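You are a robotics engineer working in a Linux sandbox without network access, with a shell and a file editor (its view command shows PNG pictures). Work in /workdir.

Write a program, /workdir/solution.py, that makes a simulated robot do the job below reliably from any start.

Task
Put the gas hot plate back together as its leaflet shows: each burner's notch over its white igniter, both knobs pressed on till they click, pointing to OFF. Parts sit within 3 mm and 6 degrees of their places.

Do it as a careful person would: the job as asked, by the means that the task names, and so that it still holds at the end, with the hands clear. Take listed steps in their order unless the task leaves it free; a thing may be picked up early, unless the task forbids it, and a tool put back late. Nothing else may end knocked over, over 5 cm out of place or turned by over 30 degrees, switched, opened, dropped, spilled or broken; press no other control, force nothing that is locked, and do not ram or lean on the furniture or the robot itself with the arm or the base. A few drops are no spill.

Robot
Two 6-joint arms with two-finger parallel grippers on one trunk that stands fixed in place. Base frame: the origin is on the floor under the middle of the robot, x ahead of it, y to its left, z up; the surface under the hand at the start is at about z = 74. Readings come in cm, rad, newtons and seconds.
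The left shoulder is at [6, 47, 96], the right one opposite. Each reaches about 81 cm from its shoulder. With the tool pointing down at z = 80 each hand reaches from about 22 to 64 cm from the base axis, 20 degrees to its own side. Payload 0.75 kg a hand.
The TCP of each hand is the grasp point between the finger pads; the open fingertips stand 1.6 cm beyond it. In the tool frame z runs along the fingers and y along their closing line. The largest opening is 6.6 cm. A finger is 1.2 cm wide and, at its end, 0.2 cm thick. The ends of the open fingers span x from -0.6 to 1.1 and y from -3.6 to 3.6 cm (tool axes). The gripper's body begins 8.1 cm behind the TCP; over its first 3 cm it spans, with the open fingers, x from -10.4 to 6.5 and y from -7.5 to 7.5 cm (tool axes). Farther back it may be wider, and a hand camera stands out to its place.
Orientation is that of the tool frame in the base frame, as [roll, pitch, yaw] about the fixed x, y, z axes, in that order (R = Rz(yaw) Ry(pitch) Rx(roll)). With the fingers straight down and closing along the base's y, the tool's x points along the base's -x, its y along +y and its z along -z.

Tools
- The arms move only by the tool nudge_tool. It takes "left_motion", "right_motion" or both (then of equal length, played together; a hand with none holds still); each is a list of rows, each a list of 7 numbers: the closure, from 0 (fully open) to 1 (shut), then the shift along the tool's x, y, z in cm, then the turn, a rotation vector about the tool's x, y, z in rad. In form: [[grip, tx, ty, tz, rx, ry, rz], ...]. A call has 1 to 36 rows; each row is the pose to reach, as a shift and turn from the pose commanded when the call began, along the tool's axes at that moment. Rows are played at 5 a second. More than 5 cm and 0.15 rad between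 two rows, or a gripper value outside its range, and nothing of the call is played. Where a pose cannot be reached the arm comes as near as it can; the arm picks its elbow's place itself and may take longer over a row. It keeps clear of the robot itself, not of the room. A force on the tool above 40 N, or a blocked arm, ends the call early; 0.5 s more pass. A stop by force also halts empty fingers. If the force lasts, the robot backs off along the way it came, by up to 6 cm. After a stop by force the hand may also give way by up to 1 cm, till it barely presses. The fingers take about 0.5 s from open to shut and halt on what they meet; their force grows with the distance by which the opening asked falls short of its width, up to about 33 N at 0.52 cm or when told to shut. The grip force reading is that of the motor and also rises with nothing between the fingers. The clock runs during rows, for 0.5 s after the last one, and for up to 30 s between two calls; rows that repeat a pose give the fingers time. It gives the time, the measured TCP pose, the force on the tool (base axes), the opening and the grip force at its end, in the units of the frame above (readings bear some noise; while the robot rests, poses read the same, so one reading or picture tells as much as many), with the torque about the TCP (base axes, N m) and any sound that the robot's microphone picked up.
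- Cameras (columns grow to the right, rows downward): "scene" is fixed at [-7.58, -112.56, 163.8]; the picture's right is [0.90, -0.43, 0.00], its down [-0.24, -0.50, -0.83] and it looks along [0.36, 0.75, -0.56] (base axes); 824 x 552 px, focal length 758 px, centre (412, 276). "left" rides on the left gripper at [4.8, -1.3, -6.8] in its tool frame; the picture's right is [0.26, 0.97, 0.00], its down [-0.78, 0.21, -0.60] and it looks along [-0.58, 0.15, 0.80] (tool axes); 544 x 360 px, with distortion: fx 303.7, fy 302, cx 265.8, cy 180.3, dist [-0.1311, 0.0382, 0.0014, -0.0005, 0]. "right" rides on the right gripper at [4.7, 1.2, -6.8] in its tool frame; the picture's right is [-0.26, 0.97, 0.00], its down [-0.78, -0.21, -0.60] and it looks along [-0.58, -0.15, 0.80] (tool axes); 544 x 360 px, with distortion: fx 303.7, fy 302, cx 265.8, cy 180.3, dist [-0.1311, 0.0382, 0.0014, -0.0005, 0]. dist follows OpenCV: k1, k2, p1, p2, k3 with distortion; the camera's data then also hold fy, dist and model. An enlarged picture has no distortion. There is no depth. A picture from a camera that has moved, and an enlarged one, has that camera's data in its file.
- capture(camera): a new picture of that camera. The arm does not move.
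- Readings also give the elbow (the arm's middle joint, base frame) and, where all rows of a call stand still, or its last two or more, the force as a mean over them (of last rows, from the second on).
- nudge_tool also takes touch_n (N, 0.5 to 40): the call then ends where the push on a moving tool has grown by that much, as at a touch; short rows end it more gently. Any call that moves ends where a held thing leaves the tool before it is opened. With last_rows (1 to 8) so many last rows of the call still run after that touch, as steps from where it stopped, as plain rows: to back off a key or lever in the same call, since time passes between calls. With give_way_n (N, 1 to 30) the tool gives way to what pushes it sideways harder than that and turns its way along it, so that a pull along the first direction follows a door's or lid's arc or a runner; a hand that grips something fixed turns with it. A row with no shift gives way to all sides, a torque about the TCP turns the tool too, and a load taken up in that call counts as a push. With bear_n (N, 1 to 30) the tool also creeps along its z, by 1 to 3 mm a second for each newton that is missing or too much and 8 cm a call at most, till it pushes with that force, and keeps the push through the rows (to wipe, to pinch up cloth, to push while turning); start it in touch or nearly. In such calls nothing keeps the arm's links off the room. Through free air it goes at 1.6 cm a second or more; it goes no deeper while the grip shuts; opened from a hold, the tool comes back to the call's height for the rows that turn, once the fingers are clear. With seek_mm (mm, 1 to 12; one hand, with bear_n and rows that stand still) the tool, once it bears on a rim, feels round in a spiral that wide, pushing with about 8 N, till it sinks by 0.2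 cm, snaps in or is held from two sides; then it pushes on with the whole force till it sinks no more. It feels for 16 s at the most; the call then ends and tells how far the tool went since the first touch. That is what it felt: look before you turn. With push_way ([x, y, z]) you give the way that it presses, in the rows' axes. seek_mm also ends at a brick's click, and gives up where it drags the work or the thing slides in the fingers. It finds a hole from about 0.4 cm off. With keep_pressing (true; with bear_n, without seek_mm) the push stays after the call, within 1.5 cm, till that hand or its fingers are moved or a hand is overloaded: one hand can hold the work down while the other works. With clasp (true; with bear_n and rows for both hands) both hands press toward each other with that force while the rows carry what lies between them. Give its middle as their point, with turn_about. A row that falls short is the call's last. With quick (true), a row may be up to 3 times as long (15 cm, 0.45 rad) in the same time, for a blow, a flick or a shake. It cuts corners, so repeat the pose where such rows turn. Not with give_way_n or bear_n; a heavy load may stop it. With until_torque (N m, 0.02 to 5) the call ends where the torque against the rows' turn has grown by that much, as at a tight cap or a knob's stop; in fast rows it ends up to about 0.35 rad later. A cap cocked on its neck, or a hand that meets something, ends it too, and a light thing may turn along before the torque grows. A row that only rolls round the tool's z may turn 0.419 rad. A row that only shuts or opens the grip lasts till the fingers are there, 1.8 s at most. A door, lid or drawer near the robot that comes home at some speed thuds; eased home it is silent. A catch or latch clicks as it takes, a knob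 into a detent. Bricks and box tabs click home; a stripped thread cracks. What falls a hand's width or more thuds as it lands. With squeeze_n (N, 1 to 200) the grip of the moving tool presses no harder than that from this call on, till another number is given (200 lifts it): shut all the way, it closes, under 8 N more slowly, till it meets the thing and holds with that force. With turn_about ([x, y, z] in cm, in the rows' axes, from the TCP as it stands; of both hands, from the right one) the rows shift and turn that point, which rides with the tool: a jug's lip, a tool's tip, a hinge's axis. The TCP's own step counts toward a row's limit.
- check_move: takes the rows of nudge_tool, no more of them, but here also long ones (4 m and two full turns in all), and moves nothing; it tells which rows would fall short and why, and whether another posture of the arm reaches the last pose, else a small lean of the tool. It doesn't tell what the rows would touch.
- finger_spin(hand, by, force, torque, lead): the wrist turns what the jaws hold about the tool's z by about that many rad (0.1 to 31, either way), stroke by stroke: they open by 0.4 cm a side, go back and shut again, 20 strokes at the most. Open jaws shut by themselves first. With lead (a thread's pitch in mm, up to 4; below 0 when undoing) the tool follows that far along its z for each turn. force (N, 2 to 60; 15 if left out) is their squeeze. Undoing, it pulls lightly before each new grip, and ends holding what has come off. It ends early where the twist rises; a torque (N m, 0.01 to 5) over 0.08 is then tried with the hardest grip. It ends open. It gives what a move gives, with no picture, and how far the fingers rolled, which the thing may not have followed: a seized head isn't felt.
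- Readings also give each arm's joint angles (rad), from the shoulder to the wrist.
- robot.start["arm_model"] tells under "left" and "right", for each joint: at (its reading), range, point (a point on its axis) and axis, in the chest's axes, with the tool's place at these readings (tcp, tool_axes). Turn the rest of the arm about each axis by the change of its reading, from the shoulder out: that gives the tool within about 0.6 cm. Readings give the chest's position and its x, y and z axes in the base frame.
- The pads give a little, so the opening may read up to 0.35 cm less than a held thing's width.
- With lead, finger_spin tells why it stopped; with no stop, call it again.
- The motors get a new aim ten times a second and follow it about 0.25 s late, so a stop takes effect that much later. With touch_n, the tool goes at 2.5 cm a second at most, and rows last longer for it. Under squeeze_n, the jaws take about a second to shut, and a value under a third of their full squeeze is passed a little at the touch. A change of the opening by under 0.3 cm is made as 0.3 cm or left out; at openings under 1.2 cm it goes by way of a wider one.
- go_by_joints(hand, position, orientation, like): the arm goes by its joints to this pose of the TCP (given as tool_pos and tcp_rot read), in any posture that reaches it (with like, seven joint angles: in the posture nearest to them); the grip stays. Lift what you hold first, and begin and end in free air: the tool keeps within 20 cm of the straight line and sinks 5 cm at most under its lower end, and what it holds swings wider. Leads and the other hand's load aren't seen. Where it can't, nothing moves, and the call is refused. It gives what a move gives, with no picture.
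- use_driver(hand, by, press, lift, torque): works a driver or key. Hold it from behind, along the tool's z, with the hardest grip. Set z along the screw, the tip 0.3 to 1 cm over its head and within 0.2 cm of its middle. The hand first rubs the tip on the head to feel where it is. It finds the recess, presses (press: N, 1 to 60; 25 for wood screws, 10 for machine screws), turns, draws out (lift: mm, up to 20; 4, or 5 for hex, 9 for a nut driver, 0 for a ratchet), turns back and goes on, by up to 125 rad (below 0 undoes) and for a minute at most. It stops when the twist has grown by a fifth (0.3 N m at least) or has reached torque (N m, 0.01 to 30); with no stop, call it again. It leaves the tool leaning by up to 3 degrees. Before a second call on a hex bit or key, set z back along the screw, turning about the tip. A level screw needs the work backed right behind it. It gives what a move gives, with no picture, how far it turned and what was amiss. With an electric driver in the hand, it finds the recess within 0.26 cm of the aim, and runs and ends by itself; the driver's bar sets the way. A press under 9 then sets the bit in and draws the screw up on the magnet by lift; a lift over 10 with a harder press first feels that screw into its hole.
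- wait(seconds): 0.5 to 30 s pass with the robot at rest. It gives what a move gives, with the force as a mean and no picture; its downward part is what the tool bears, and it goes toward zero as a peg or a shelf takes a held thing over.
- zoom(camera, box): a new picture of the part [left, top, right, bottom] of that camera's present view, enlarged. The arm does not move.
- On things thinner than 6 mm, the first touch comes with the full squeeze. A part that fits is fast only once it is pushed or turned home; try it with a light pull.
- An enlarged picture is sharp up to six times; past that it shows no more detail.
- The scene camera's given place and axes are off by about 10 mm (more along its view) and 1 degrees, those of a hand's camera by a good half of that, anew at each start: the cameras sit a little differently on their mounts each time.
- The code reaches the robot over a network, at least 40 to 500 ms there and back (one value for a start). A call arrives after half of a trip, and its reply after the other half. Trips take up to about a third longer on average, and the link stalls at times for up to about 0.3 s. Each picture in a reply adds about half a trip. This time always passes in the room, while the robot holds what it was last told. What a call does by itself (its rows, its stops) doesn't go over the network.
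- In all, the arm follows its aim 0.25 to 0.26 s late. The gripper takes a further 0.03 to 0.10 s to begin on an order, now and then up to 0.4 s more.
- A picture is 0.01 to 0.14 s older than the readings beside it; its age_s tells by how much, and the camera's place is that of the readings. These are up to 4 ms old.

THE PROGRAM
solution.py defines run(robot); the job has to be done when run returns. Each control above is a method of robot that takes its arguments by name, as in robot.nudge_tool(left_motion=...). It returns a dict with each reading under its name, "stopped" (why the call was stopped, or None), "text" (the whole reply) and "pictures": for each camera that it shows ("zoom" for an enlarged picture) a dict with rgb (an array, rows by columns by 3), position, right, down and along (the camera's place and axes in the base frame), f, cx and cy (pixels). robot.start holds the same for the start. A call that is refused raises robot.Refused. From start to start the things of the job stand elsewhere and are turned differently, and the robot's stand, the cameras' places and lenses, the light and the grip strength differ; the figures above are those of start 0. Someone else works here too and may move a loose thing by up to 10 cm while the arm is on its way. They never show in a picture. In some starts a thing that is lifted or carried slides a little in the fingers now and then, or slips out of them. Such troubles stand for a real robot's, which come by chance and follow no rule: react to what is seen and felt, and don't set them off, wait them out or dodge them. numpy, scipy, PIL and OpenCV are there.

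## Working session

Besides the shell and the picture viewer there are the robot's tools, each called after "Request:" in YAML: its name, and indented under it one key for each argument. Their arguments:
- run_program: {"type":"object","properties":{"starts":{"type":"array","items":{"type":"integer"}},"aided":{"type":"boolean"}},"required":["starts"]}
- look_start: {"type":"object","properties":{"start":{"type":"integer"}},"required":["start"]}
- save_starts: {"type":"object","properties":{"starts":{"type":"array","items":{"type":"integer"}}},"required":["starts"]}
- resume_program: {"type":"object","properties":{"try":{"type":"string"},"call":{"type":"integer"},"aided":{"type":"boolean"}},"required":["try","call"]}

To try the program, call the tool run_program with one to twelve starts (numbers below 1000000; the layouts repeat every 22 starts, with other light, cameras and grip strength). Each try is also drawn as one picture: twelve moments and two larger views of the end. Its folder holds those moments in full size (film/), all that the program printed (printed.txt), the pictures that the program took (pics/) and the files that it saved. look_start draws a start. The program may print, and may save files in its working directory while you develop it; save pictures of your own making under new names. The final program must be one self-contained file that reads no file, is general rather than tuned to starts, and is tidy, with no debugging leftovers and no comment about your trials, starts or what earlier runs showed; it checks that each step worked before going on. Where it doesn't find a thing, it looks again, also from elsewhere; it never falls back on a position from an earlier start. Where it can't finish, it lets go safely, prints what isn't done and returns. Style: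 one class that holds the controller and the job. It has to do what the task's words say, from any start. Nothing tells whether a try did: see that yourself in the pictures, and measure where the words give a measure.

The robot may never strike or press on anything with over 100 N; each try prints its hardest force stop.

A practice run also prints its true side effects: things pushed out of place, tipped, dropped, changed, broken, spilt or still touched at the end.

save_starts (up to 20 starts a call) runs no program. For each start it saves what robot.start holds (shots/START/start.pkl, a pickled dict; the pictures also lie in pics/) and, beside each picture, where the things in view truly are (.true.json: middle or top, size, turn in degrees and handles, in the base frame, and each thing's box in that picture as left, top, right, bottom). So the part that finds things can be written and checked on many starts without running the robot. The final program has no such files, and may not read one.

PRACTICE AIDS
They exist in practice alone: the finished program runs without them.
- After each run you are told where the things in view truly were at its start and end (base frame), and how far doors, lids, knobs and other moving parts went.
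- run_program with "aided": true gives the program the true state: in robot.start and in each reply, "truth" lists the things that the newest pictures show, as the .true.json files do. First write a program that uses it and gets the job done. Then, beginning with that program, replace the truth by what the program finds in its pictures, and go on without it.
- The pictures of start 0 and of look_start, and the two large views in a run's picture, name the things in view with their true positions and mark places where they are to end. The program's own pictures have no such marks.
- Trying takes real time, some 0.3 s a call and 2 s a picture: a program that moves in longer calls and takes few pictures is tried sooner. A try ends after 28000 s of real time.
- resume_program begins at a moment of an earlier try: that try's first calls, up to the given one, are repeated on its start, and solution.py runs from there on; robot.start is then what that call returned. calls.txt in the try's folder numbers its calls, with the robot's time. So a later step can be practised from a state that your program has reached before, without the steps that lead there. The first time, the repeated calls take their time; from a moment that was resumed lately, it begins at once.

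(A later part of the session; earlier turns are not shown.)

Request:
run_program:
  starts: [5]

```text
start 5: the program crashed; ended at 24 s after 14 calls; force stops 0; side effects: none; picture: runs/008_start5/film.png
truly, at the start (base frame, cm): gas hot plate middle [52.6, 1.1, 79.1], turned -89.0 degrees; drip pan middle [32.3, 36.9, 75.9], turned 123.0 degrees; large burner middle [34.5, 18.9, 76.2], turned -14.0 degrees; large burner cap middle [34.2, 10.9, 75.8], turned -89.0 degrees; burner grate middle [55.3, 34.8, 77.3], turned -116.0 degrees; drip pan middle [32.8, -33.9, 75.9], turned -121.0 degrees; small burner middle [31.5, -18.1, 76.2], turned 59.0 degrees; small burner cap middle [31.3, -10.3, 75.8], turned -16.0 degrees; burner grate middle [55.9, -39.2, 76.7], turned 15.0 degrees; burner knob middle [33.2, 3.8, 76.5], turned 7.0 degrees; burner knob middle [34.3, -3.5, 76.5], turned -19.0 degrees; hot plate board middle [46.3, 1.1, 74.6], turned -89.0 degrees
truly, at the end (base frame, cm): gas hot plate middle [52.6, 1.1, 79.1], turned -89.0 degrees; drip pan middle [32.3, 36.9, 75.9], turned 123.0 degrees; large burner middle [34.5, 18.9, 76.2], turned -14.0 degrees; large burner cap middle [34.2, 10.9, 75.8], turned -89.0 degrees; burner grate middle [55.3, 34.8, 77.3], turned -116.0 degrees; drip pan middle [32.8, -33.9, 75.9], turned -121.0 degrees; small burner middle [31.5, -18.1, 76.2], turned 59.0 degrees; small burner cap middle [31.3, -10.3, 75.8], turned -16.0 degrees; burner grate middle [55.9, -39.2, 76.7], turned 15.0 degrees; burner knob middle [33.2, 3.8, 76.5], turned 7.0 degrees; burner knob middle [34.3, -3.5, 76.5], turned -19.0 degrees; hot plate board middle [46.3, 1.1, 74.6], turned -89.0 degrees; soap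 dispenser leaflet middle [76.9, -2.0, 87.3], turned -90.0 degrees
pose [38, 10, 90] [  8.6   5.3  13.5  -0.0  12.7   5.1]
dq [  0.0   1.0   1.4   0.0  -2.3   0.0]
0 0 [  2.8   0.6   8.1] [ -0.5  -0.5  -0.3] [1.8, -2.2, 6.2]
0 1 [ -0.9  -0.4  -1.3] [ -0.1  -0.2   0.2] [2.6, -2.8, 5.6]
0 2 [ -0.5   1.1   0.4] [  0.2   0.0  -0.2] [2.1, -3.0, 5.2]
0 3 [  1.5  -3.4   1.2] [ -0.1   0.1   0.1] [3.5, -2.5, 6.5]
0 4 [ -1.0   0.4  -1.4] [ -0.0  -0.1  -0.1] [3.3, -1.9, 5.2]
   down [ -1.2   0.7  -1.4] [ -0.0  -0.1  -0.1]
   down [ -0.9   0.5  -1.8] [  0.0  -0.0  -0.1]
   down [ -1.2   0.8  -1.1] [ -0.0  -0.1  -0.1]
   wait [ -1.4   1.1  -2.2] [  0.1   0.0  -0.1]
   hold [ -1.5   1.1  -2.5] [  0.1   0.0  -0.1]
Traceback (most recent call last):
  File "solution.py", line 76, in run
    x.rows(h,[fk(h,pre)]*2+[fk(h,pre+(q-pre)*k/n) for k in range(1,n+1)])
    ~~~~~~^^^^^^^^^^^^^^^^^^^^^^^^^^^^^^^^^^^^^^^^^^^^^^^^^^^^^^^^^^^^^^^
  File "solution.py", line 42, in rows
    s.last=s.r.nudge_tool(**{h+'_motion':rows},**kw);s.cmd[h]=Ts[-1]
           ~~~~~~~~~~~~~~^^^^^^^^^^^^^^^^^^^^^^^^^^^
Refused: row 1 steps farther than a row can; nothing moved
```

```bash
cd /workdir; cat runs/008_start5/printed.txt
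```

```text
pose [38, 10, 90] [  8.6   5.3  13.5  -0.0  12.7   5.1]
dq [  0.0   1.0   1.4   0.0  -2.3   0.0]
0 0 [  2.8   0.6   8.1] [ -0.5  -0.5  -0.3] [1.8, -2.2, 6.2]
0 1 [ -0.9  -0.4  -1.3] [ -0.1  -0.2   0.2] [2.6, -2.8, 5.6]
0 2 [ -0.5   1.1   0.4] [  0.2   0.0  -0.2] [2.1, -3.0, 5.2]
0 3 [  1.5  -3.4   1.2] [ -0.1   0.1   0.1] [3.5, -2.5, 6.5]
0 4 [ -1.0   0.4  -1.4] [ -0.0  -0.1  -0.1] [3.3, -1.9, 5.2]
   down [ -1.2   0.7  -1.4] [ -0.0  -0.1  -0.1]
   down [ -0.9   0.5  -1.8] [  0.0  -0.0  -0.1]
   down [ -1.2   0.8  -1.1] [ -0.0  -0.1  -0.1]
   wait [ -1.4   1.1  -2.2] [  0.1   0.0  -0.1]
   hold [ -1.5   1.1  -2.5] [  0.1   0.0  -0.1]
Traceback (most recent call last):
  File "solution.py", line 76, in run
    x.rows(h,[fk(h,pre)]*2+[fk(h,pre+(q-pre)*k/n) for k in range(1,n+1)])
    ~~~~~~^^^^^^^^^^^^^^^^^^^^^^^^^^^^^^^^^^^^^^^^^^^^^^^^^^^^^^^^^^^^^^^
  File "solution.py", line 42, in rows
    s.last=s.r.nudge_tool(**{h+'_motion':rows},**kw);s.cmd[h]=Ts[-1]
           ~~~~~~~~~~~~~~^^^^^^^^^^^^^^^^^^^^^^^^^^^
Refused: row 1 steps farther than a row can; nothing moved
```

```bash
cd /workdir; ls -la; cat xlib.py; cat solution.py | tail -80
```

```text
total 108
drwxr-xr-x  7 agent agent 4096 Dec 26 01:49 .
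drwxr-xr-x 22 root  root  4096 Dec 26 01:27 ..
-rw-r--r--  1 agent agent 1521 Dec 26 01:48 ba.py
-rw-r--r--  1 agent agent 4760 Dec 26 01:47 fing0.py
-rw-r--r--  1 agent agent  728 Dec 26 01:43 geo0.py
-rw-r--r--  1 agent agent 1316 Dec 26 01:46 geo1.py
-rw-r--r--  1 agent agent 1182 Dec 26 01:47 geo2.py
-rw-r--r--  1 agent agent  314 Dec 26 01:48 geo3.py
-rw-r--r--  1 agent agent 1157 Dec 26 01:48 geo4.py
-rw-r--r--  1 agent agent  333 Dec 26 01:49 geo5.py
-rw-r--r--  1 agent agent  433 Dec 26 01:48 kin0.py
-rw-r--r--  1 agent agent 2063 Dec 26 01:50 kin1.py
-rw-r--r--  1 agent agent 1254 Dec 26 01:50 models.py
-rw-r--r--  1 agent agent  808 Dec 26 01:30 mont.py
drwxr-xr-x  2 agent agent 4096 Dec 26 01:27 pics
drwxr-xr-x 11 agent agent 4096 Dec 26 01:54 runs
drwxr-xr-x 42 agent agent 4096 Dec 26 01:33 shots
-rw-r--r--  1 agent agent 4667 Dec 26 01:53 solution.py
drwxr-xr-x  3 agent agent 4096 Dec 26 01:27 start0
-rw-r--r--  1 agent agent  829 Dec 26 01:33 summ.py
drwxr-xr-x  2 agent agent 4096 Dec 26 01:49 v
-rw-r--r--  1 agent agent 9696 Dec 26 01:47 vis0.py
-rw-r--r--  1 agent agent 3115 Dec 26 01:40 xlib.py
import numpy as np, cv2, pickle, time
from scipy.spatial.transform import Rotation as Rot
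inv=np.linalg.inv
def pose(p,R):
    T=np.eye(4);T[:3,:3]=R;T[:3,3]=p;return T
def rv(v): return Rot.from_rotvec(v).as_matrix()
def Rz(a): return rv([0,0,a])
def Ry(a): return rv([0,a,0])
def Rx(a): return rv([a,0,0])
DOWN=np.diag([-1.,1,-1])
def down(yaw=0,lean=0,roll=0):
    "lean>0: fingers point toward heading yaw (camera underneath)"
    return Rz(np.radians(yaw))@Ry(-np.radians(lean))@DOWN@Rx(np.radians(roll))
SH={'left':np.array([6,47,96.]),'right':np.array([6,-47,96.])}
SG={'left':-1,'right':1}
L1=np.hypot(30,6);A1=np.arctan2(6,30);L2=30.;L3=20.
LO=np.array([-3.054,-1.815,0.035,-3.054,-1.8326,-3.054]);HI=np.array([3.054,1.2217,3.1067,3.054,2.199,3.054])
def fk(h,q):
    s=SG[h];R=Rz(s*q[0])@Ry(q[1]);p=SH[h]+R@[6,0,30];R=R@Ry(q[2]);p=p+R@[0,0,30]
    R=R@Rz(s*q[3])@Ry(q[4])@Rz(s*q[5]);return pose(p+R@[0,0,L3],R)
def ik(h,T,flip=False):
    s=SG[h];w=T[:3,3]-L3*T[:3,2]-SH[h];d=np.linalg.norm(w)
    if d>60.45: return None
    az=np.arctan2(w[1],w[0]);e=np.pi-np.arccos((L1**2+L2**2-d*d)/(2*L1*L2))
    q1=np.arctan2(np.hypot(w[0],w[1]),w[2])-np.arccos((L1**2+d*d-L2**2)/(2*L1*d))-A1;q2=e+A1
    M=(Rz(az)@Ry(q1+q2)).T@T[:3,:3]
    sg=-1 if flip else 1
    q4=sg*np.arccos(np.clip(M[2,2],-1,1));q3=np.arctan2(sg*M[1,2],sg*M[0,2]);q5=np.arctan2(sg*M[2,1],-sg*M[2,0])
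    q=np.array([s*az,q1,q2,s*q3,q4,s*q5])
    return q if (q>LO+0.02).all() and (q<HI-0.02).all() else None
def joints(r,h): return np.array(r[h+'_joint angles'])[[0,1,3,4,5,6]]
def readT(r,h): return pose(r[h+'_tool_pos'],Rot.from_euler('xyz',r[h+'_tcp_rot']).as_matrix())
class X:
    def __init__(s,robot):
        s.r=robot;s.last=robot.start;s.cmd={h:s.read(h) for h in('left','right')};s.g={'left':0,'right':0};s.log=[]
    def read(s,h): return readT(s.last,h)
    def rows(s,h,Ts,g=None,**kw):
        if g is not None: s.g[h]=g
        I=np.linalg.inv(s.cmd[h]);rows=[]
        for T in Ts:
            D=I@T;rows.append([s.g[h],*map(float,D[:3,3]),*map(float,Rot.from_matrix(D[:3,:3]).as_rotvec())])
        s.last=s.r.nudge_tool(**{h+'_motion':rows},**kw);s.cmd[h]=Ts[-1]
        if s.last['stopped']: print('STOP',s.last['stopped']);s.cmd[h]=s.read(h)
        return s.last
    def go(s,h,p,R,g=None,step=3,hold=1,**kw):
        A=s.cmd[h];p=np.array(p,float);w=Rot.from_matrix(A[:3,:3].T@R).as_rotvec()
        if ik(h,pose(p,R)) is None: print('unreachable',p);return None
        qa,qb=ik(h,A),ik(h,pose(p,R))
        n=int(max(1,np.ceil(np.linalg.norm(p-A[:3,3])/step),np.ceil(np.abs(qb-qa).sum()/0.13)))
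        Ts=[fk(h,qa+(qb-qa)*k/n) for k in range(1,n+1)];Ts+=[Ts[-1]]*hold
        for i in range(0,len(Ts),20): s.rows(h,Ts[i:i+20],g,**kw)
        return s.last
    def shot(s,h,tag,box=None):
        p=s.r.capture(camera=h)['pictures'][h] if box is None else s.r.zoom(camera=h,box=box)['pictures']['zoom']
        s.log.append(dict(tag=tag,hand=h,pic=p,read={k:v for k,v in s.last.items() if k not in('pictures','text')},cmd=dict(s.cmd)));return p
    def save(s): pickle.dump((s.r.start,s.log),open('log.pkl','wb'))
inv=np.linalg.inv
def pose(p,R):
    T=np.eye(4);T[:3,:3]=R;T[:3,3]=p;return T
def rv(v): return Rot.from_rotvec(v).as_matrix()
def Rz(a): return rv([0,0,a])
def Ry(a): return rv([0,a,0])
def Rx(a): return rv([a,0,0])
DOWN=np.diag([-1.,1,-1])
def down(yaw=0,lean=0,roll=0):
    "lean>0: fingers point toward heading yaw (camera underneath)"
    return Rz(np.radians(yaw))@Ry(-np.radians(lean))@DOWN@Rx(np.radians(roll))
SH={'left':np.array([6,47,96.]),'right':np.array([6,-47,96.])}
SG={'left':-1,'right':1}
L1=np.hypot(30,6);A1=np.arctan2(6,30);L2=30.;L3=20.
LO=np.array([-3.054,-1.815,0.035,-3.054,-1.8326,-3.054]);HI=np.array([3.054,1.2217,3.1067,3.054,2.199,3.054])
def fk(h,q):
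    s=SG[h];R=Rz(s*q[0])@Ry(q[1]);p=SH[h]+R@[6,0,30];R=R@Ry(q[2]);p=p+R@[0,0,30]
    R=R@Rz(s*q[3])@Ry(q[4])@Rz(s*q[5]);return pose(p+R@[0,0,L3],R)
def ik(h,T,flip=False):
    s=SG[h];w=T[:3,3]-L3*T[:3,2]-SH[h];d=np.linalg.norm(w)
    if d>60.45: return None
    az=np.arctan2(w[1],w[0]);e=np.pi-np.arccos((L1**2+L2**2-d*d)/(2*L1*L2))
    q1=np.arctan2(np.hypot(w[0],w[1]),w[2])-np.arccos((L1**2+d*d-L2**2)/(2*L1*d))-A1;q2=e+A1
    M=(Rz(az)@Ry(q1+q2)).T@T[:3,:3]
    sg=-1 if flip else 1
    q4=sg*np.arccos(np.clip(M[2,2],-1,1));q3=np.arctan2(sg*M[1,2],sg*M[0,2]);q5=np.arctan2(sg*M[2,1],-sg*M[2,0])
    q=np.array([s*az,q1,q2,s*q3,q4,s*q5])
    return q if (q>LO+0.02).all() and (q<HI-0.02).all() else None
def joints(r,h): return np.array(r[h+'_joint angles'])[[0,1,3,4,5,6]]
def readT(r,h): return pose(r[h+'_tool_pos'],Rot.from_euler('xyz',r[h+'_tcp_rot']).as_matrix())
class X:
    def __init__(s,robot):
        s.r=robot;s.last=robot.start;s.cmd={h:s.read(h) for h in('left','right')};s.g={'left':0,'right':0};s.log=[]
    def read(s,h): return readT(s.last,h)
    def rows(s,h,Ts,g=None,**kw):
        if g is not None: s.g[h]=g
        I=np.linalg.inv(s.cmd[h]);rows=[]
        for T in Ts:
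            D=I@T;rows.append([s.g[h],*map(float,D[:3,3]),*map(float,Rot.from_matrix(D[:3,:3]).as_rotvec())])
        s.last=s.r.nudge_tool(**{h+'_motion':rows},**kw);s.cmd[h]=Ts[-1]
        if s.last['stopped']: print('STOP',s.last['stopped']);s.cmd[h]=s.read(h)
        return s.last
    def go(s,h,p,R,g=None,step=3,hold=1,**kw):
        A=s.cmd[h];p=np.array(p,float);w=Rot.from_matrix(A[:3,:3].T@R).as_rotvec()
        if ik(h,pose(p,R)) is None: print('unreachable',p);return None
        qa,qb=ik(h,A),ik(h,pose(p,R))
        n=int(max(1,np.ceil(np.linalg.norm(p-A[:3,3])/step),np.ceil(np.abs(qb-qa).sum()/0.13)))
        Ts=[fk(h,qa+(qb-qa)*k/n) for k in range(1,n+1)];Ts+=[Ts[-1]]*hold
        for i in range(0,len(Ts),20): s.rows(h,Ts[i:i+20],g,**kw)
        return s.last
    def shot(s,h,tag,box=None):
        p=s.r.capture(camera=h)['pictures'][h] if box is None else s.r.zoom(camera=h,box=box)['pictures']['zoom']
        s.log.append(dict(tag=tag,hand=h,pic=p,read={k:v for k,v in s.last.items() if k not in('pictures','text')},cmd=dict(s.cmd)));return p
    def save(s): pickle.dump((s.r.start,s.log),open('log.pkl','wb'))
def run(robot):
    np.set_printoptions(precision=1,suppress=True,linewidth=170,formatter={'float':lambda x:'%5.1f'%x})
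    x=X(robot);h='left'
    x.go('right',[30,-45,108],down())
    def err(G):
        T=x.read(h);return np.r_[(T-G)[:3,3],Rot.from_matrix(T[:3,:3]@G[:3,:3].T).as_rotvec()]
    def show(e): return '%s %s'%(10*e[:3],np.degrees(e[3:]))
    for p,R in (([38,10,90],down(-20,0)),([52,4,92],down(-35,25)),([58,4,92],down(120,-33))):
        G=pose(p,R);x.go(h,np.array(p)+[0,0,3],R);q0=ik(h,G);print('pose',p,q0*10)
        dq=ik(h,pose(np.array(p)-[0,0,1.5],R))-q0;print('dq',np.degrees(dq))
        for mode in (0,1,2):
            C=G.copy()
            for it in range(5):
                q=ik(h,C)
                if mode==2 and it>0: x.rows(h,[C])
                else:
                    sg=np.where(np.abs(dq)>1e-3,np.sign(dq),1)
                    pre=q-sg*np.radians([0.9,4,2.2,1.6,1.8,1.6])
                    n=(3,8,3)[mode]
                    x.rows(h,[fk(h,pre)]*2+[fk(h,pre+(q-pre)*k/n) for k in range(1,n+1)])
                e=err(G);print(mode,it,show(e),x.last['left_ft_force'])
                if it<4: C=pose(C[:3,3]-e[:3],rv(-e[3:])@C[:3,:3])
            for k in range(1,4):
                x.rows(h,[pose(C[:3,3]-[0,0,.5*k-.25*j],C[:3,:3]) for j in(1,0)]);print('   down',show(err(pose(np.array(p)-[0,0,.5*k],R))))
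            x.last=robot.wait(seconds=2);print('   wait',show(err(pose(np.array(p)-[0,0,.5*k],R))))
            x.rows(h,[x.cmd[h]]*3);print('   hold',show(err(pose(np.array(p)-[0,0,.5*k],R))))
```

```bash
cd /workdir; cat vis0.py; cat models.py; cat ba.py
```

```text
import numpy as np, cv2
from types import SimpleNamespace as NS
from scipy.ndimage import gaussian_filter1d
from xlib import *
GROUND,RED,BLACK,STEEL,BRASS,WHITE,SHEEN=range(7)
CONTRAST=np.zeros((7,7,3))
def _c(a,b,w): CONTRAST[a,b]=w;CONTRAST[b,a]=-np.array(w)
_c(RED,GROUND,(0.8,-1.3,0));_c(RED,BLACK,(1,-.4,0));_c(RED,STEEL,(.6,-.7,-.5));_c(RED,WHITE,(0,-.5,-.5));_c(RED,BRASS,(.5,-1.5,1))
_c(BLACK,GROUND,(-.4,-.4,-.2));_c(BLACK,STEEL,(-.4,-.4,-.2));_c(BLACK,BRASS,(-.8,-.4,0));_c(BLACK,WHITE,(-.3,-.3,-.3))
_c(BRASS,GROUND,(.3,0,-1.2));_c(BRASS,STEEL,(.5,0,-1));_c(STEEL,GROUND,(-1,0,1.4));_c(STEEL,SHEEN,(-1,0,1.4))
def tube(x,y,rin,rout,z0,z1,top,side=None,rnd=0): return (x,y,rin,rout,z0,z1,top,top if side is None else side,rnd)
def box(x0,x1,y0,y1,z0,z1,mat,rnd=0): return (x0,x1,y0,y1,z0,z1,mat,rnd)
def build(tubes=(),boxes=(),step=0.25):
    tubes=np.array(tubes,float).reshape(-1,9);boxes=np.array(boxes,float).reshape(-1,8)
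    P,T,Rr=[],[],[]
    for t in tubes:
        rnd=t[8];t[3]-=rnd;t[4]+=rnd;t[5]-=rnd
        for r in t[2:4]:
            if r>0:
                n=int(np.clip(round(r,1)*6.3/step,12,72));a=(np.arange(n)+.5)*2*np.pi/n
                for z in (t[4:6] if t[5]-t[4]>0.05 else t[5:6]):
                    P.append(np.c_[t[0]+r*np.cos(a),t[1]+r*np.sin(a),np.full(n,z)]);T.append(np.c_[-np.sin(a),np.cos(a),0*a]);Rr.append(np.full(n,rnd))
    for b in boxes:
        b[:6]+=b[7]*np.array([1,-1]*3);lim=b[:6].reshape(3,2);flat=b[5]-b[4]<0.05
        for ax in range(2 if flat else 3):
            L=lim[ax,1]-lim[ax,0];n=int(np.clip(round(L,1)/step,1,40));o=[k for k in range(3) if k!=ax]
            for i in lim[o[0]]:
                for j in (lim[2,1:] if flat else lim[o[1]]):
                    p=np.zeros((n,3));p[:,ax]=lim[ax,0]+L*(np.arange(n)+.5)/n;p[:,o[0]]=i;p[:,o[1]]=j
                    P.append(p);T.append(np.tile(np.eye(3)[ax],(n,1)));Rr.append(np.full(n,b[7]))
    return NS(tubes=tubes,boxes=boxes,points=np.vstack(P),tangents=np.vstack(T),rounding=np.concatenate(Rr))
def cast(m,eye,D):
    D=np.where(np.abs(D)<1e-9,1e-9,D);ts=[np.full((len(D),1),1e6)];ms=[np.zeros((len(D),1))]
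    if len(m.tubes):
        t=m.tubes;ox,oy=eye[0]-t[:,0],eye[1]-t[:,1];a=(D[:,:1]**2+D[:,1:2]**2);b=(D[:,:1]*ox+D[:,1:2]*oy)/a;c=ox*ox+oy*oy
        za,zb=(t[:,4]-eye[2])/D[:,2:],(t[:,5]-eye[2])/D[:,2:];z0,z1=np.minimum(za,zb),np.maximum(za,zb)
        do=b*b-(c-t[:,3]**2)/a;ho=np.sqrt(np.maximum(do,0));hi=np.sqrt(np.maximum(b*b-(c-t[:,2]**2)/a,0))
        near=np.maximum(z0,-b-ho);near=np.where(np.abs(near+b)<hi,hi-b,near)
        ts.append(np.where((do>0)&(near<np.minimum(z1,ho-b))&(near>0),near,1e7));ms.append(np.where(near==z0,t[:,6],t[:,7]))
    if len(m.boxes):
        near,far=-1e9,1e9
        for k in range(3):
            a,b=(m.boxes[:,2*k]-eye[k])/D[:,k:k+1],(m.boxes[:,2*k+1]-eye[k])/D[:,k:k+1]
            near=np.maximum(near,np.minimum(a,b));far=np.minimum(far,np.maximum(a,b))
        ts.append(np.where((near<far)&(near>0),near,1e7));ms.append(np.broadcast_to(m.boxes[:,6],near.shape))
    ts,ms=np.hstack(ts),np.hstack(ms);k=ts.argmin(1);i=np.arange(len(D))
    return ts[i,k],ms[i,k].astype(int)
def unit(v): return v/np.linalg.norm(v,axis=-1,keepdims=True)
def contour(m,eye):
    P,T,Rr=[m.points],[m.tangents],[m.rounding]
    for t in m.tubes:
        d=eye[:2]-t[:2];L=np.hypot(*d)
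        if t[5]-t[4]>0.3:
            for s in(1,-1):
                a=np.arctan2(d[1],d[0])+s*np.arccos(min(1,t[3]/L));z=t[4]+(t[5]-t[4])*np.array([.2,.4,.6,.8])
                P.append(np.c_[np.full(4,t[0]+t[3]*np.cos(a)),np.full(4,t[1]+t[3]*np.sin(a)),z]);T.append(np.tile([0,0,1.],(4,1)));Rr.append(np.full(4,t[8]))
    P,T,Rr=np.vstack(P),np.vstack(T),np.concatenate(Rr)
    N=unit(np.cross(T,P-eye)+1e-9)
    return P,N,Rr
def tf(T,P): return P@T[:3,:3].T+T[:3,3]
def project(pic,P):
    z=np.maximum(P[...,2],0.1);x,y=P[...,0]/z,P[...,1]/z
    if 'dist' in pic:
        k1,k2,p1,p2,_=pic['dist'];r=np.minimum(x*x+y*y,3);k=1+k1*r+k2*r*r
        x,y=x*k+2*p1*x*y+p2*(r+2*x*x),y*k+p1*(r+2*y*y)+2*p2*x*y
    return np.stack([pic['f']*x+pic['cx']+OFF,pic.get('fy',pic['f'])*y+pic['cy']+OFF],-1)
OFF=-0.5
def unproject(pic,uv):
    K=np.array([[pic['f'],0,pic['cx']+OFF],[0,pic.get('fy',pic['f']),pic['cy']+OFF],[0,0,1]])
    xy=cv2.undistortPointsIter(np.array(uv,float).reshape(-1,1,2),K,np.array(pic.get('dist',np.zeros(5))),None,None,(3,30,1e-6)).reshape(-1,2)
    return np.c_[xy,np.ones(len(xy))]
def edges(m,T,pic,free,others=()):
    "T: model->camera"
    eye=inv(T)[:3,3];P,N,Rr=contour(m,eye);C=tf(T,P);uv=project(pic,C);H,W=free.shape
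    i=np.nonzero((C[:,2]>2)&(uv[:,0]>3)&(uv[:,0]<W-4)&(uv[:,1]>3)&(uv[:,1]<H-4))[0]
    i=i[free[uv[i,1].astype(int),uv[i,0].astype(int)]]
    D=np.vstack([P[i]+0.02*N[i],P[i]-0.02*N[i]])-eye
    t,mat=cast(m,eye,D)
    for om,oT in others:
        A=inv(oT)@T;t2,m2=cast(om,tf(A,eye),D@A[:3,:3].T);mat=np.where(t2<t,m2,mat);t=np.minimum(t,t2)
    t=t.reshape(2,-1);mat=mat.reshape(2,-1);L=np.linalg.norm(P[i]-eye,axis=1)
    w=CONTRAST[mat[0],mat[1]];ok=w.any(1)&(np.abs(t.min(0)-1)*L<0.25)
    sg=np.where(t[0]>t[1],1,-1)[ok];i=i[ok];w=w[ok]
    Q=P[i]+(Rr[i]*sg)[:,None]*N[i]
    return NS(P=Q,N=N[i],w=w,index=i,sign=sg,mat=mat[:,ok])
def image_normals(pic,T,e):
    C=tf(T,e.P);N=e.N@T[:3,:3].T;uv=project(pic,C);t=unit(project(pic,C+0.01*np.cross(N,unit(C)))-uv);n=np.c_[-t[:,1],t[:,0]]
    n*=np.sign(((project(pic,C+0.01*N)-uv)*n).sum(1))[:,None]
    return uv,n
def search(img,uv,n,w,reach):
    s=np.arange(-reach-3,reach+3.01,0.5);t=np.c_[-n[:,1],n[:,0]];prof=0
    for o in(-1,0,1):
        xy=((uv+o*t)[:,None]+s[None,:,None]*n[:,None]).astype(np.float32)
        prof=prof+np.einsum('nsc,nc->ns',cv2.remap(img,xy[...,0],xy[...,1],cv2.INTER_LINEAR,borderMode=cv2.BORDER_REPLICATE),w)/3
    g=2*gaussian_filter1d(prof,1.4,axis=1,order=1)
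    a,b,c=g[:,5:-7],g[:,6:-6],g[:,7:-5];s=s[6:-6]
    score=np.where((b>a)&(b>=c)&(b>2),np.minimum(b,25+0.2*b),0)*np.exp(-.5*(s/(0.7*reach))**2)
    k=score.argmax(1);i=np.arange(len(k));a,b,c=a[i,k],b[i,k],c[i,k]
    return s[k]+0.25*np.clip((a-c)/np.minimum(a-2*b+c,-1e-6),-1,1),np.where(score[i,k]>0,b,0)
def twist(x): return pose(x[:3],rv(x[3:]))
def untwist(T): return np.r_[T[:3,3],Rot.from_matrix(T[:3,:3]).as_rotvec()]
def jac(pic,T,P,n):
    C=tf(T,P);uv=project(pic,C)
    g=np.stack([((project(pic,C+1e-3*T[:3,k])-uv)*n).sum(1)/1e-3 for k in range(3)],1)
    return np.c_[g,np.cross(P,g)]
def fit(m,T,pic,free,info,reaches=(12,8,5,3,2,2),others=(),T0=None):
    img=pic['rgb'].astype(np.float32);T0=T if T0 is None else T0
    for k,reach in enumerate(reaches):
        if k%2==0: e=edges(m,T,pic,free,others)
        if len(e.P)<8: return None
        uv,n=image_normals(pic,T,e);d,st=search(img,uv,n,e.w,reach);J=jac(pic,T,e.P,n);x=np.zeros(6);x0=untwist(inv(T)@T0)
        for it in range(6):
            r=d-J@x;sc=max(0.35,reach*0.5*0.7**it*(0.6 if reach<=3 else 1));w=np.minimum(st/15,1)/(1+(r/sc)**2)**2/sc**2*0.15
            A=(J.T*w)@J;x=np.linalg.solve(A+info,(J.T*w)@d+info@x0)
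        T=T@twist(x)
    r=d-J@x;good=(np.abs(r)<0.9)&(st>3)
    return NS(T=T,A=A,e=e,target=uv+d[:,None]*n,n=n,w=w,r=r,good=good,score=good.mean(),count=good.sum())
def shift_search(m,T,pic,free,reach=40,others=()):
    e=edges(m,T,pic,free,others)
    if len(e.P)<8:return T
    uv,n=image_normals(pic,T,e);k=np.random.default_rng(0).permutation(len(uv))[:250];uv,n,w=uv[k],n[k],e.w[k]
    img=cv2.GaussianBlur(pic['rgb'].astype(np.float32),(0,0),2);G=np.concatenate([cv2.Sobel(img,-1,1,0),cv2.Sobel(img,-1,0,1)],2)/8*free[...,None]
    G=np.pad(G,((reach+40,)*2,(reach+40,)*2,(0,0)));W=np.c_[w*n[:,:1],w*n[:,1:]];best=(-1,);c=uv.mean(0)
    for a in(0,-.035,.035):
        p=np.round((uv-c)@Rz(a)[:2,:2].T+c).astype(int)+40;S=0
        for (x,y),ww in zip(p,W): S=S+np.clip(G[y:y+2*reach+1:2,x:x+2*reach+1:2]@ww,0,5)
        j=np.unravel_index(S.argmax(),S.shape)
        if S.max()>best[0]: best=(S.max(),a,np.array(j[::-1])*2-reach)
    a,b=unit(unproject(pic,[c,c+best[2]]))
    return pose([0,0,0],rv(b*best[1])@rv(np.cross(a,b)))@T
def draw(pic,T,e,good=None,scale=2,im=None):
    if im is None: im=cv2.resize((255*(pic['rgb'][...,::-1]/255.)**0.7).astype(np.uint8),None,fx=scale,fy=scale,interpolation=cv2.INTER_CUBIC)
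    uv=(project(pic,tf(T,e.P))+0.5)*scale-0.5
    for k,p in enumerate(uv): cv2.circle(im,tuple(np.round(p*16).astype(int)),14,(0,255,0) if good is None or good[k] else (255,0,255),-1,cv2.LINE_AA,4)
    return im
def campose(p): return pose(p['position'],np.c_[p['right'],p['down'],p['along']])
MOUNT={'left':pose([4.77,-1.27,-6.83],rv([-0.544,-0.419,1.265])),'right':pose([4.77,1.27,-6.83],rv([-0.449,-0.582,1.760]))}
def finger_hulls(w):
    out=[]
    for s in(1,-1):
        pr=[[x+dx*l,s*(w/2+y+dy*l),1.44-l] for l in(0,1.5,3,4.5,6,7) for x,dx in((.913,.198),(-.084,-.353)) for y,dy in((0,.096),(.163,.442))]
        ba=[[x,s*(w/2+y),z] for y in (1.1,2.5,4,6,8) for x,z in((2.2,-3.3),(2.6,-4.2),(2.6,-5.5),(-2,-3.3),(-2,-6))]
        out+=[np.array(pr),np.array(ba)]
    return out
def free_mask(pic,M,w,margin=4):
    H,W=pic['rgb'].shape[:2];m=np.zeros((H,W),np.uint8)
    for P in finger_hulls(w):
        C=tf(inv(M),P);xy=(C[:,:2]/np.maximum(C[:,2:],0.2)).astype(np.float32);hull=cv2.convexHull(xy)[:,0]
        ok,poly=cv2.intersectConvexConvex(hull,np.float32([[-1.2,-.8],[1.2,-.8],[1.2,.8],[-1.2,.8]]))
        if ok<=0: continue
        poly=poly[:,0];d=np.vstack([np.linspace(a,b,12,endpoint=False) for a,b in zip(poly,np.roll(poly,-1,0))])
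        cv2.fillPoly(m,[np.round(project(pic,np.c_[d,np.ones(len(d))])).astype(np.int32)],1)
    return cv2.dilate(m,np.ones((2*margin+1,)*2,np.uint8))==0
from vis0 import *
G0=dict(bx=2.8,by=9.5,sp=6.6,sro=0.79,sri=0.45,sh=0.44,br=2.87,bh=0.58,pl=1.0,ps=0.71,ph=1.55,wr=0.71,kx=-8.3,kr=0.26,kh=1.18,hx=10.97,hy=18.97,rnd=0.93,lz=0.02,lx=0,ly=0,grow=0.015,wz=0.04,ix=-2.35,ir=0.2,ih=2.6,br2=2.97,bh2=0.25)
STROKES=[(-.48,.58,3.59,3.83),(-.48,.58,2.9,3.14),(-.04,.17,3.0,3.7),(-.48,.58,2.47,2.71),(-.36,.46,-2.55,-2.35),(-.36,-.19,-2.97,-2.4),
 (2.58,3.46,.03,.23),(3.3,3.46,-.44,.1),(2.9,3.07,-.42,.1),(2.58,3.46,-.76,-.56),(3.3,3.46,-1.23,-.7),(2.9,3.07,-1.21,-.7)]
def plate(g):
    g=NS(**g);tb=[];bx=[box(-g.hx,g.hx,-g.hy,g.hy,-4.5,0,RED,g.rnd)]
    for s in(1,-1):
        y=s*g.by
        tb+=[tube(g.bx+i*g.sp,y+j*g.sp,0,g.sro,0,g.sh,BLACK) for i in(1,-1) for j in(1,-1)]
        tb+=[tube(g.bx,y,0,g.br,0.29,g.bh,STEEL),tube(g.bx,y,0,g.br2,0,g.bh2,STEEL),tube(g.kx,y,0,g.wr,g.wz-.01,g.wz,STEEL),tube(g.kx,y,0,g.kr,0,g.kh,BRASS,rnd=.08),tube(g.bx,y,0,g.pl if s>0 else g.ps,0.3,g.ph,BRASS,rnd=0.2),tube(g.bx+g.ix,y,0,g.ir,0.5,g.ih,WHITE,rnd=.1)]
        x0,y0,e=g.kx+g.lx,y+g.ly,g.grow
        bx+=[box(x0+a-e,x0+b+e,y0+c-e,y0+d+e,0,g.lz,WHITE) for a,b,c,d in STROKES]
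        tb+=[tube(x0+3.02,y0+.815,.27-e,.465+e,0,g.lz,WHITE),tube(x0+.05,y0-3.465,.25-e,.435+e,0,g.lz,WHITE)]
    return build(tb,bx)
from vis0 import *
def bundle(model,G,V,keys,rounds=(3,3,2,2),minscore=0.4,prior=100,info=np.diag([.1,.1,.1,30,30,30])):
    for reach in rounds:
        m=model(G);mj=[model(dict(G,**{k:G[k]+1e-4})) for k in keys];n=len(keys);H=np.zeros((n,n));b=np.zeros(n);keep=[]
        for v in V:
            pic=v.l['pic'];f=fit(m,v.f.T,pic,v.free,info,reaches=(reach+1,reach))
            if f is None: continue
            v.f=f
            if f.score<minscore: continue
            e=f.e;eye=inv(f.T)[:3,3];uv=project(pic,tf(f.T,e.P));d=((f.target-uv)*f.n).sum(1);J=jac(pic,f.T,e.P,f.n);Jg=[]
            P0,N0,R0=contour(m,eye);u0=project(pic,tf(f.T,P0[e.index]+(R0[e.index]*e.sign)[:,None]*N0[e.index]))
            for mm in mj:
                P,N,R=contour(mm,eye)
                if len(P)!=len(P0): Jg.append(0*d);continue
                Jg.append(((project(pic,tf(f.T,P[e.index]+(R[e.index]*e.sign)[:,None]*N[e.index]))-u0)*f.n).sum(1)/1e-4)
            Jg=np.array(Jg).T;w=(f.w>0)/(1+(d/(reach*.4))**2)**2
            A=inv((J.T*w)@J+info);B=(J.T*w)@Jg;ba=(J.T*w)@d
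            H+=(Jg.T*w)@Jg-B.T@A@B;b+=(Jg.T*w)@d-B.T@A@ba;keep.append((v,A,B,ba))
        dg=np.linalg.solve(H+prior*np.eye(n),b)
        for k,x in zip(keys,dg): G[k]+=x
        for v,A,B,ba in keep: v.f.T=v.f.T@twist(A@(ba-B@dg))
        print(len(keep),'med score %.2f'%np.median([v.f.score for v in V]),{k:round(float(G[k]),3) for k in keys})
    print('sd',dict(zip(keys,np.sqrt(np.diag(inv(H+prior*np.eye(n)))).round(3).tolist())))
    return G
```

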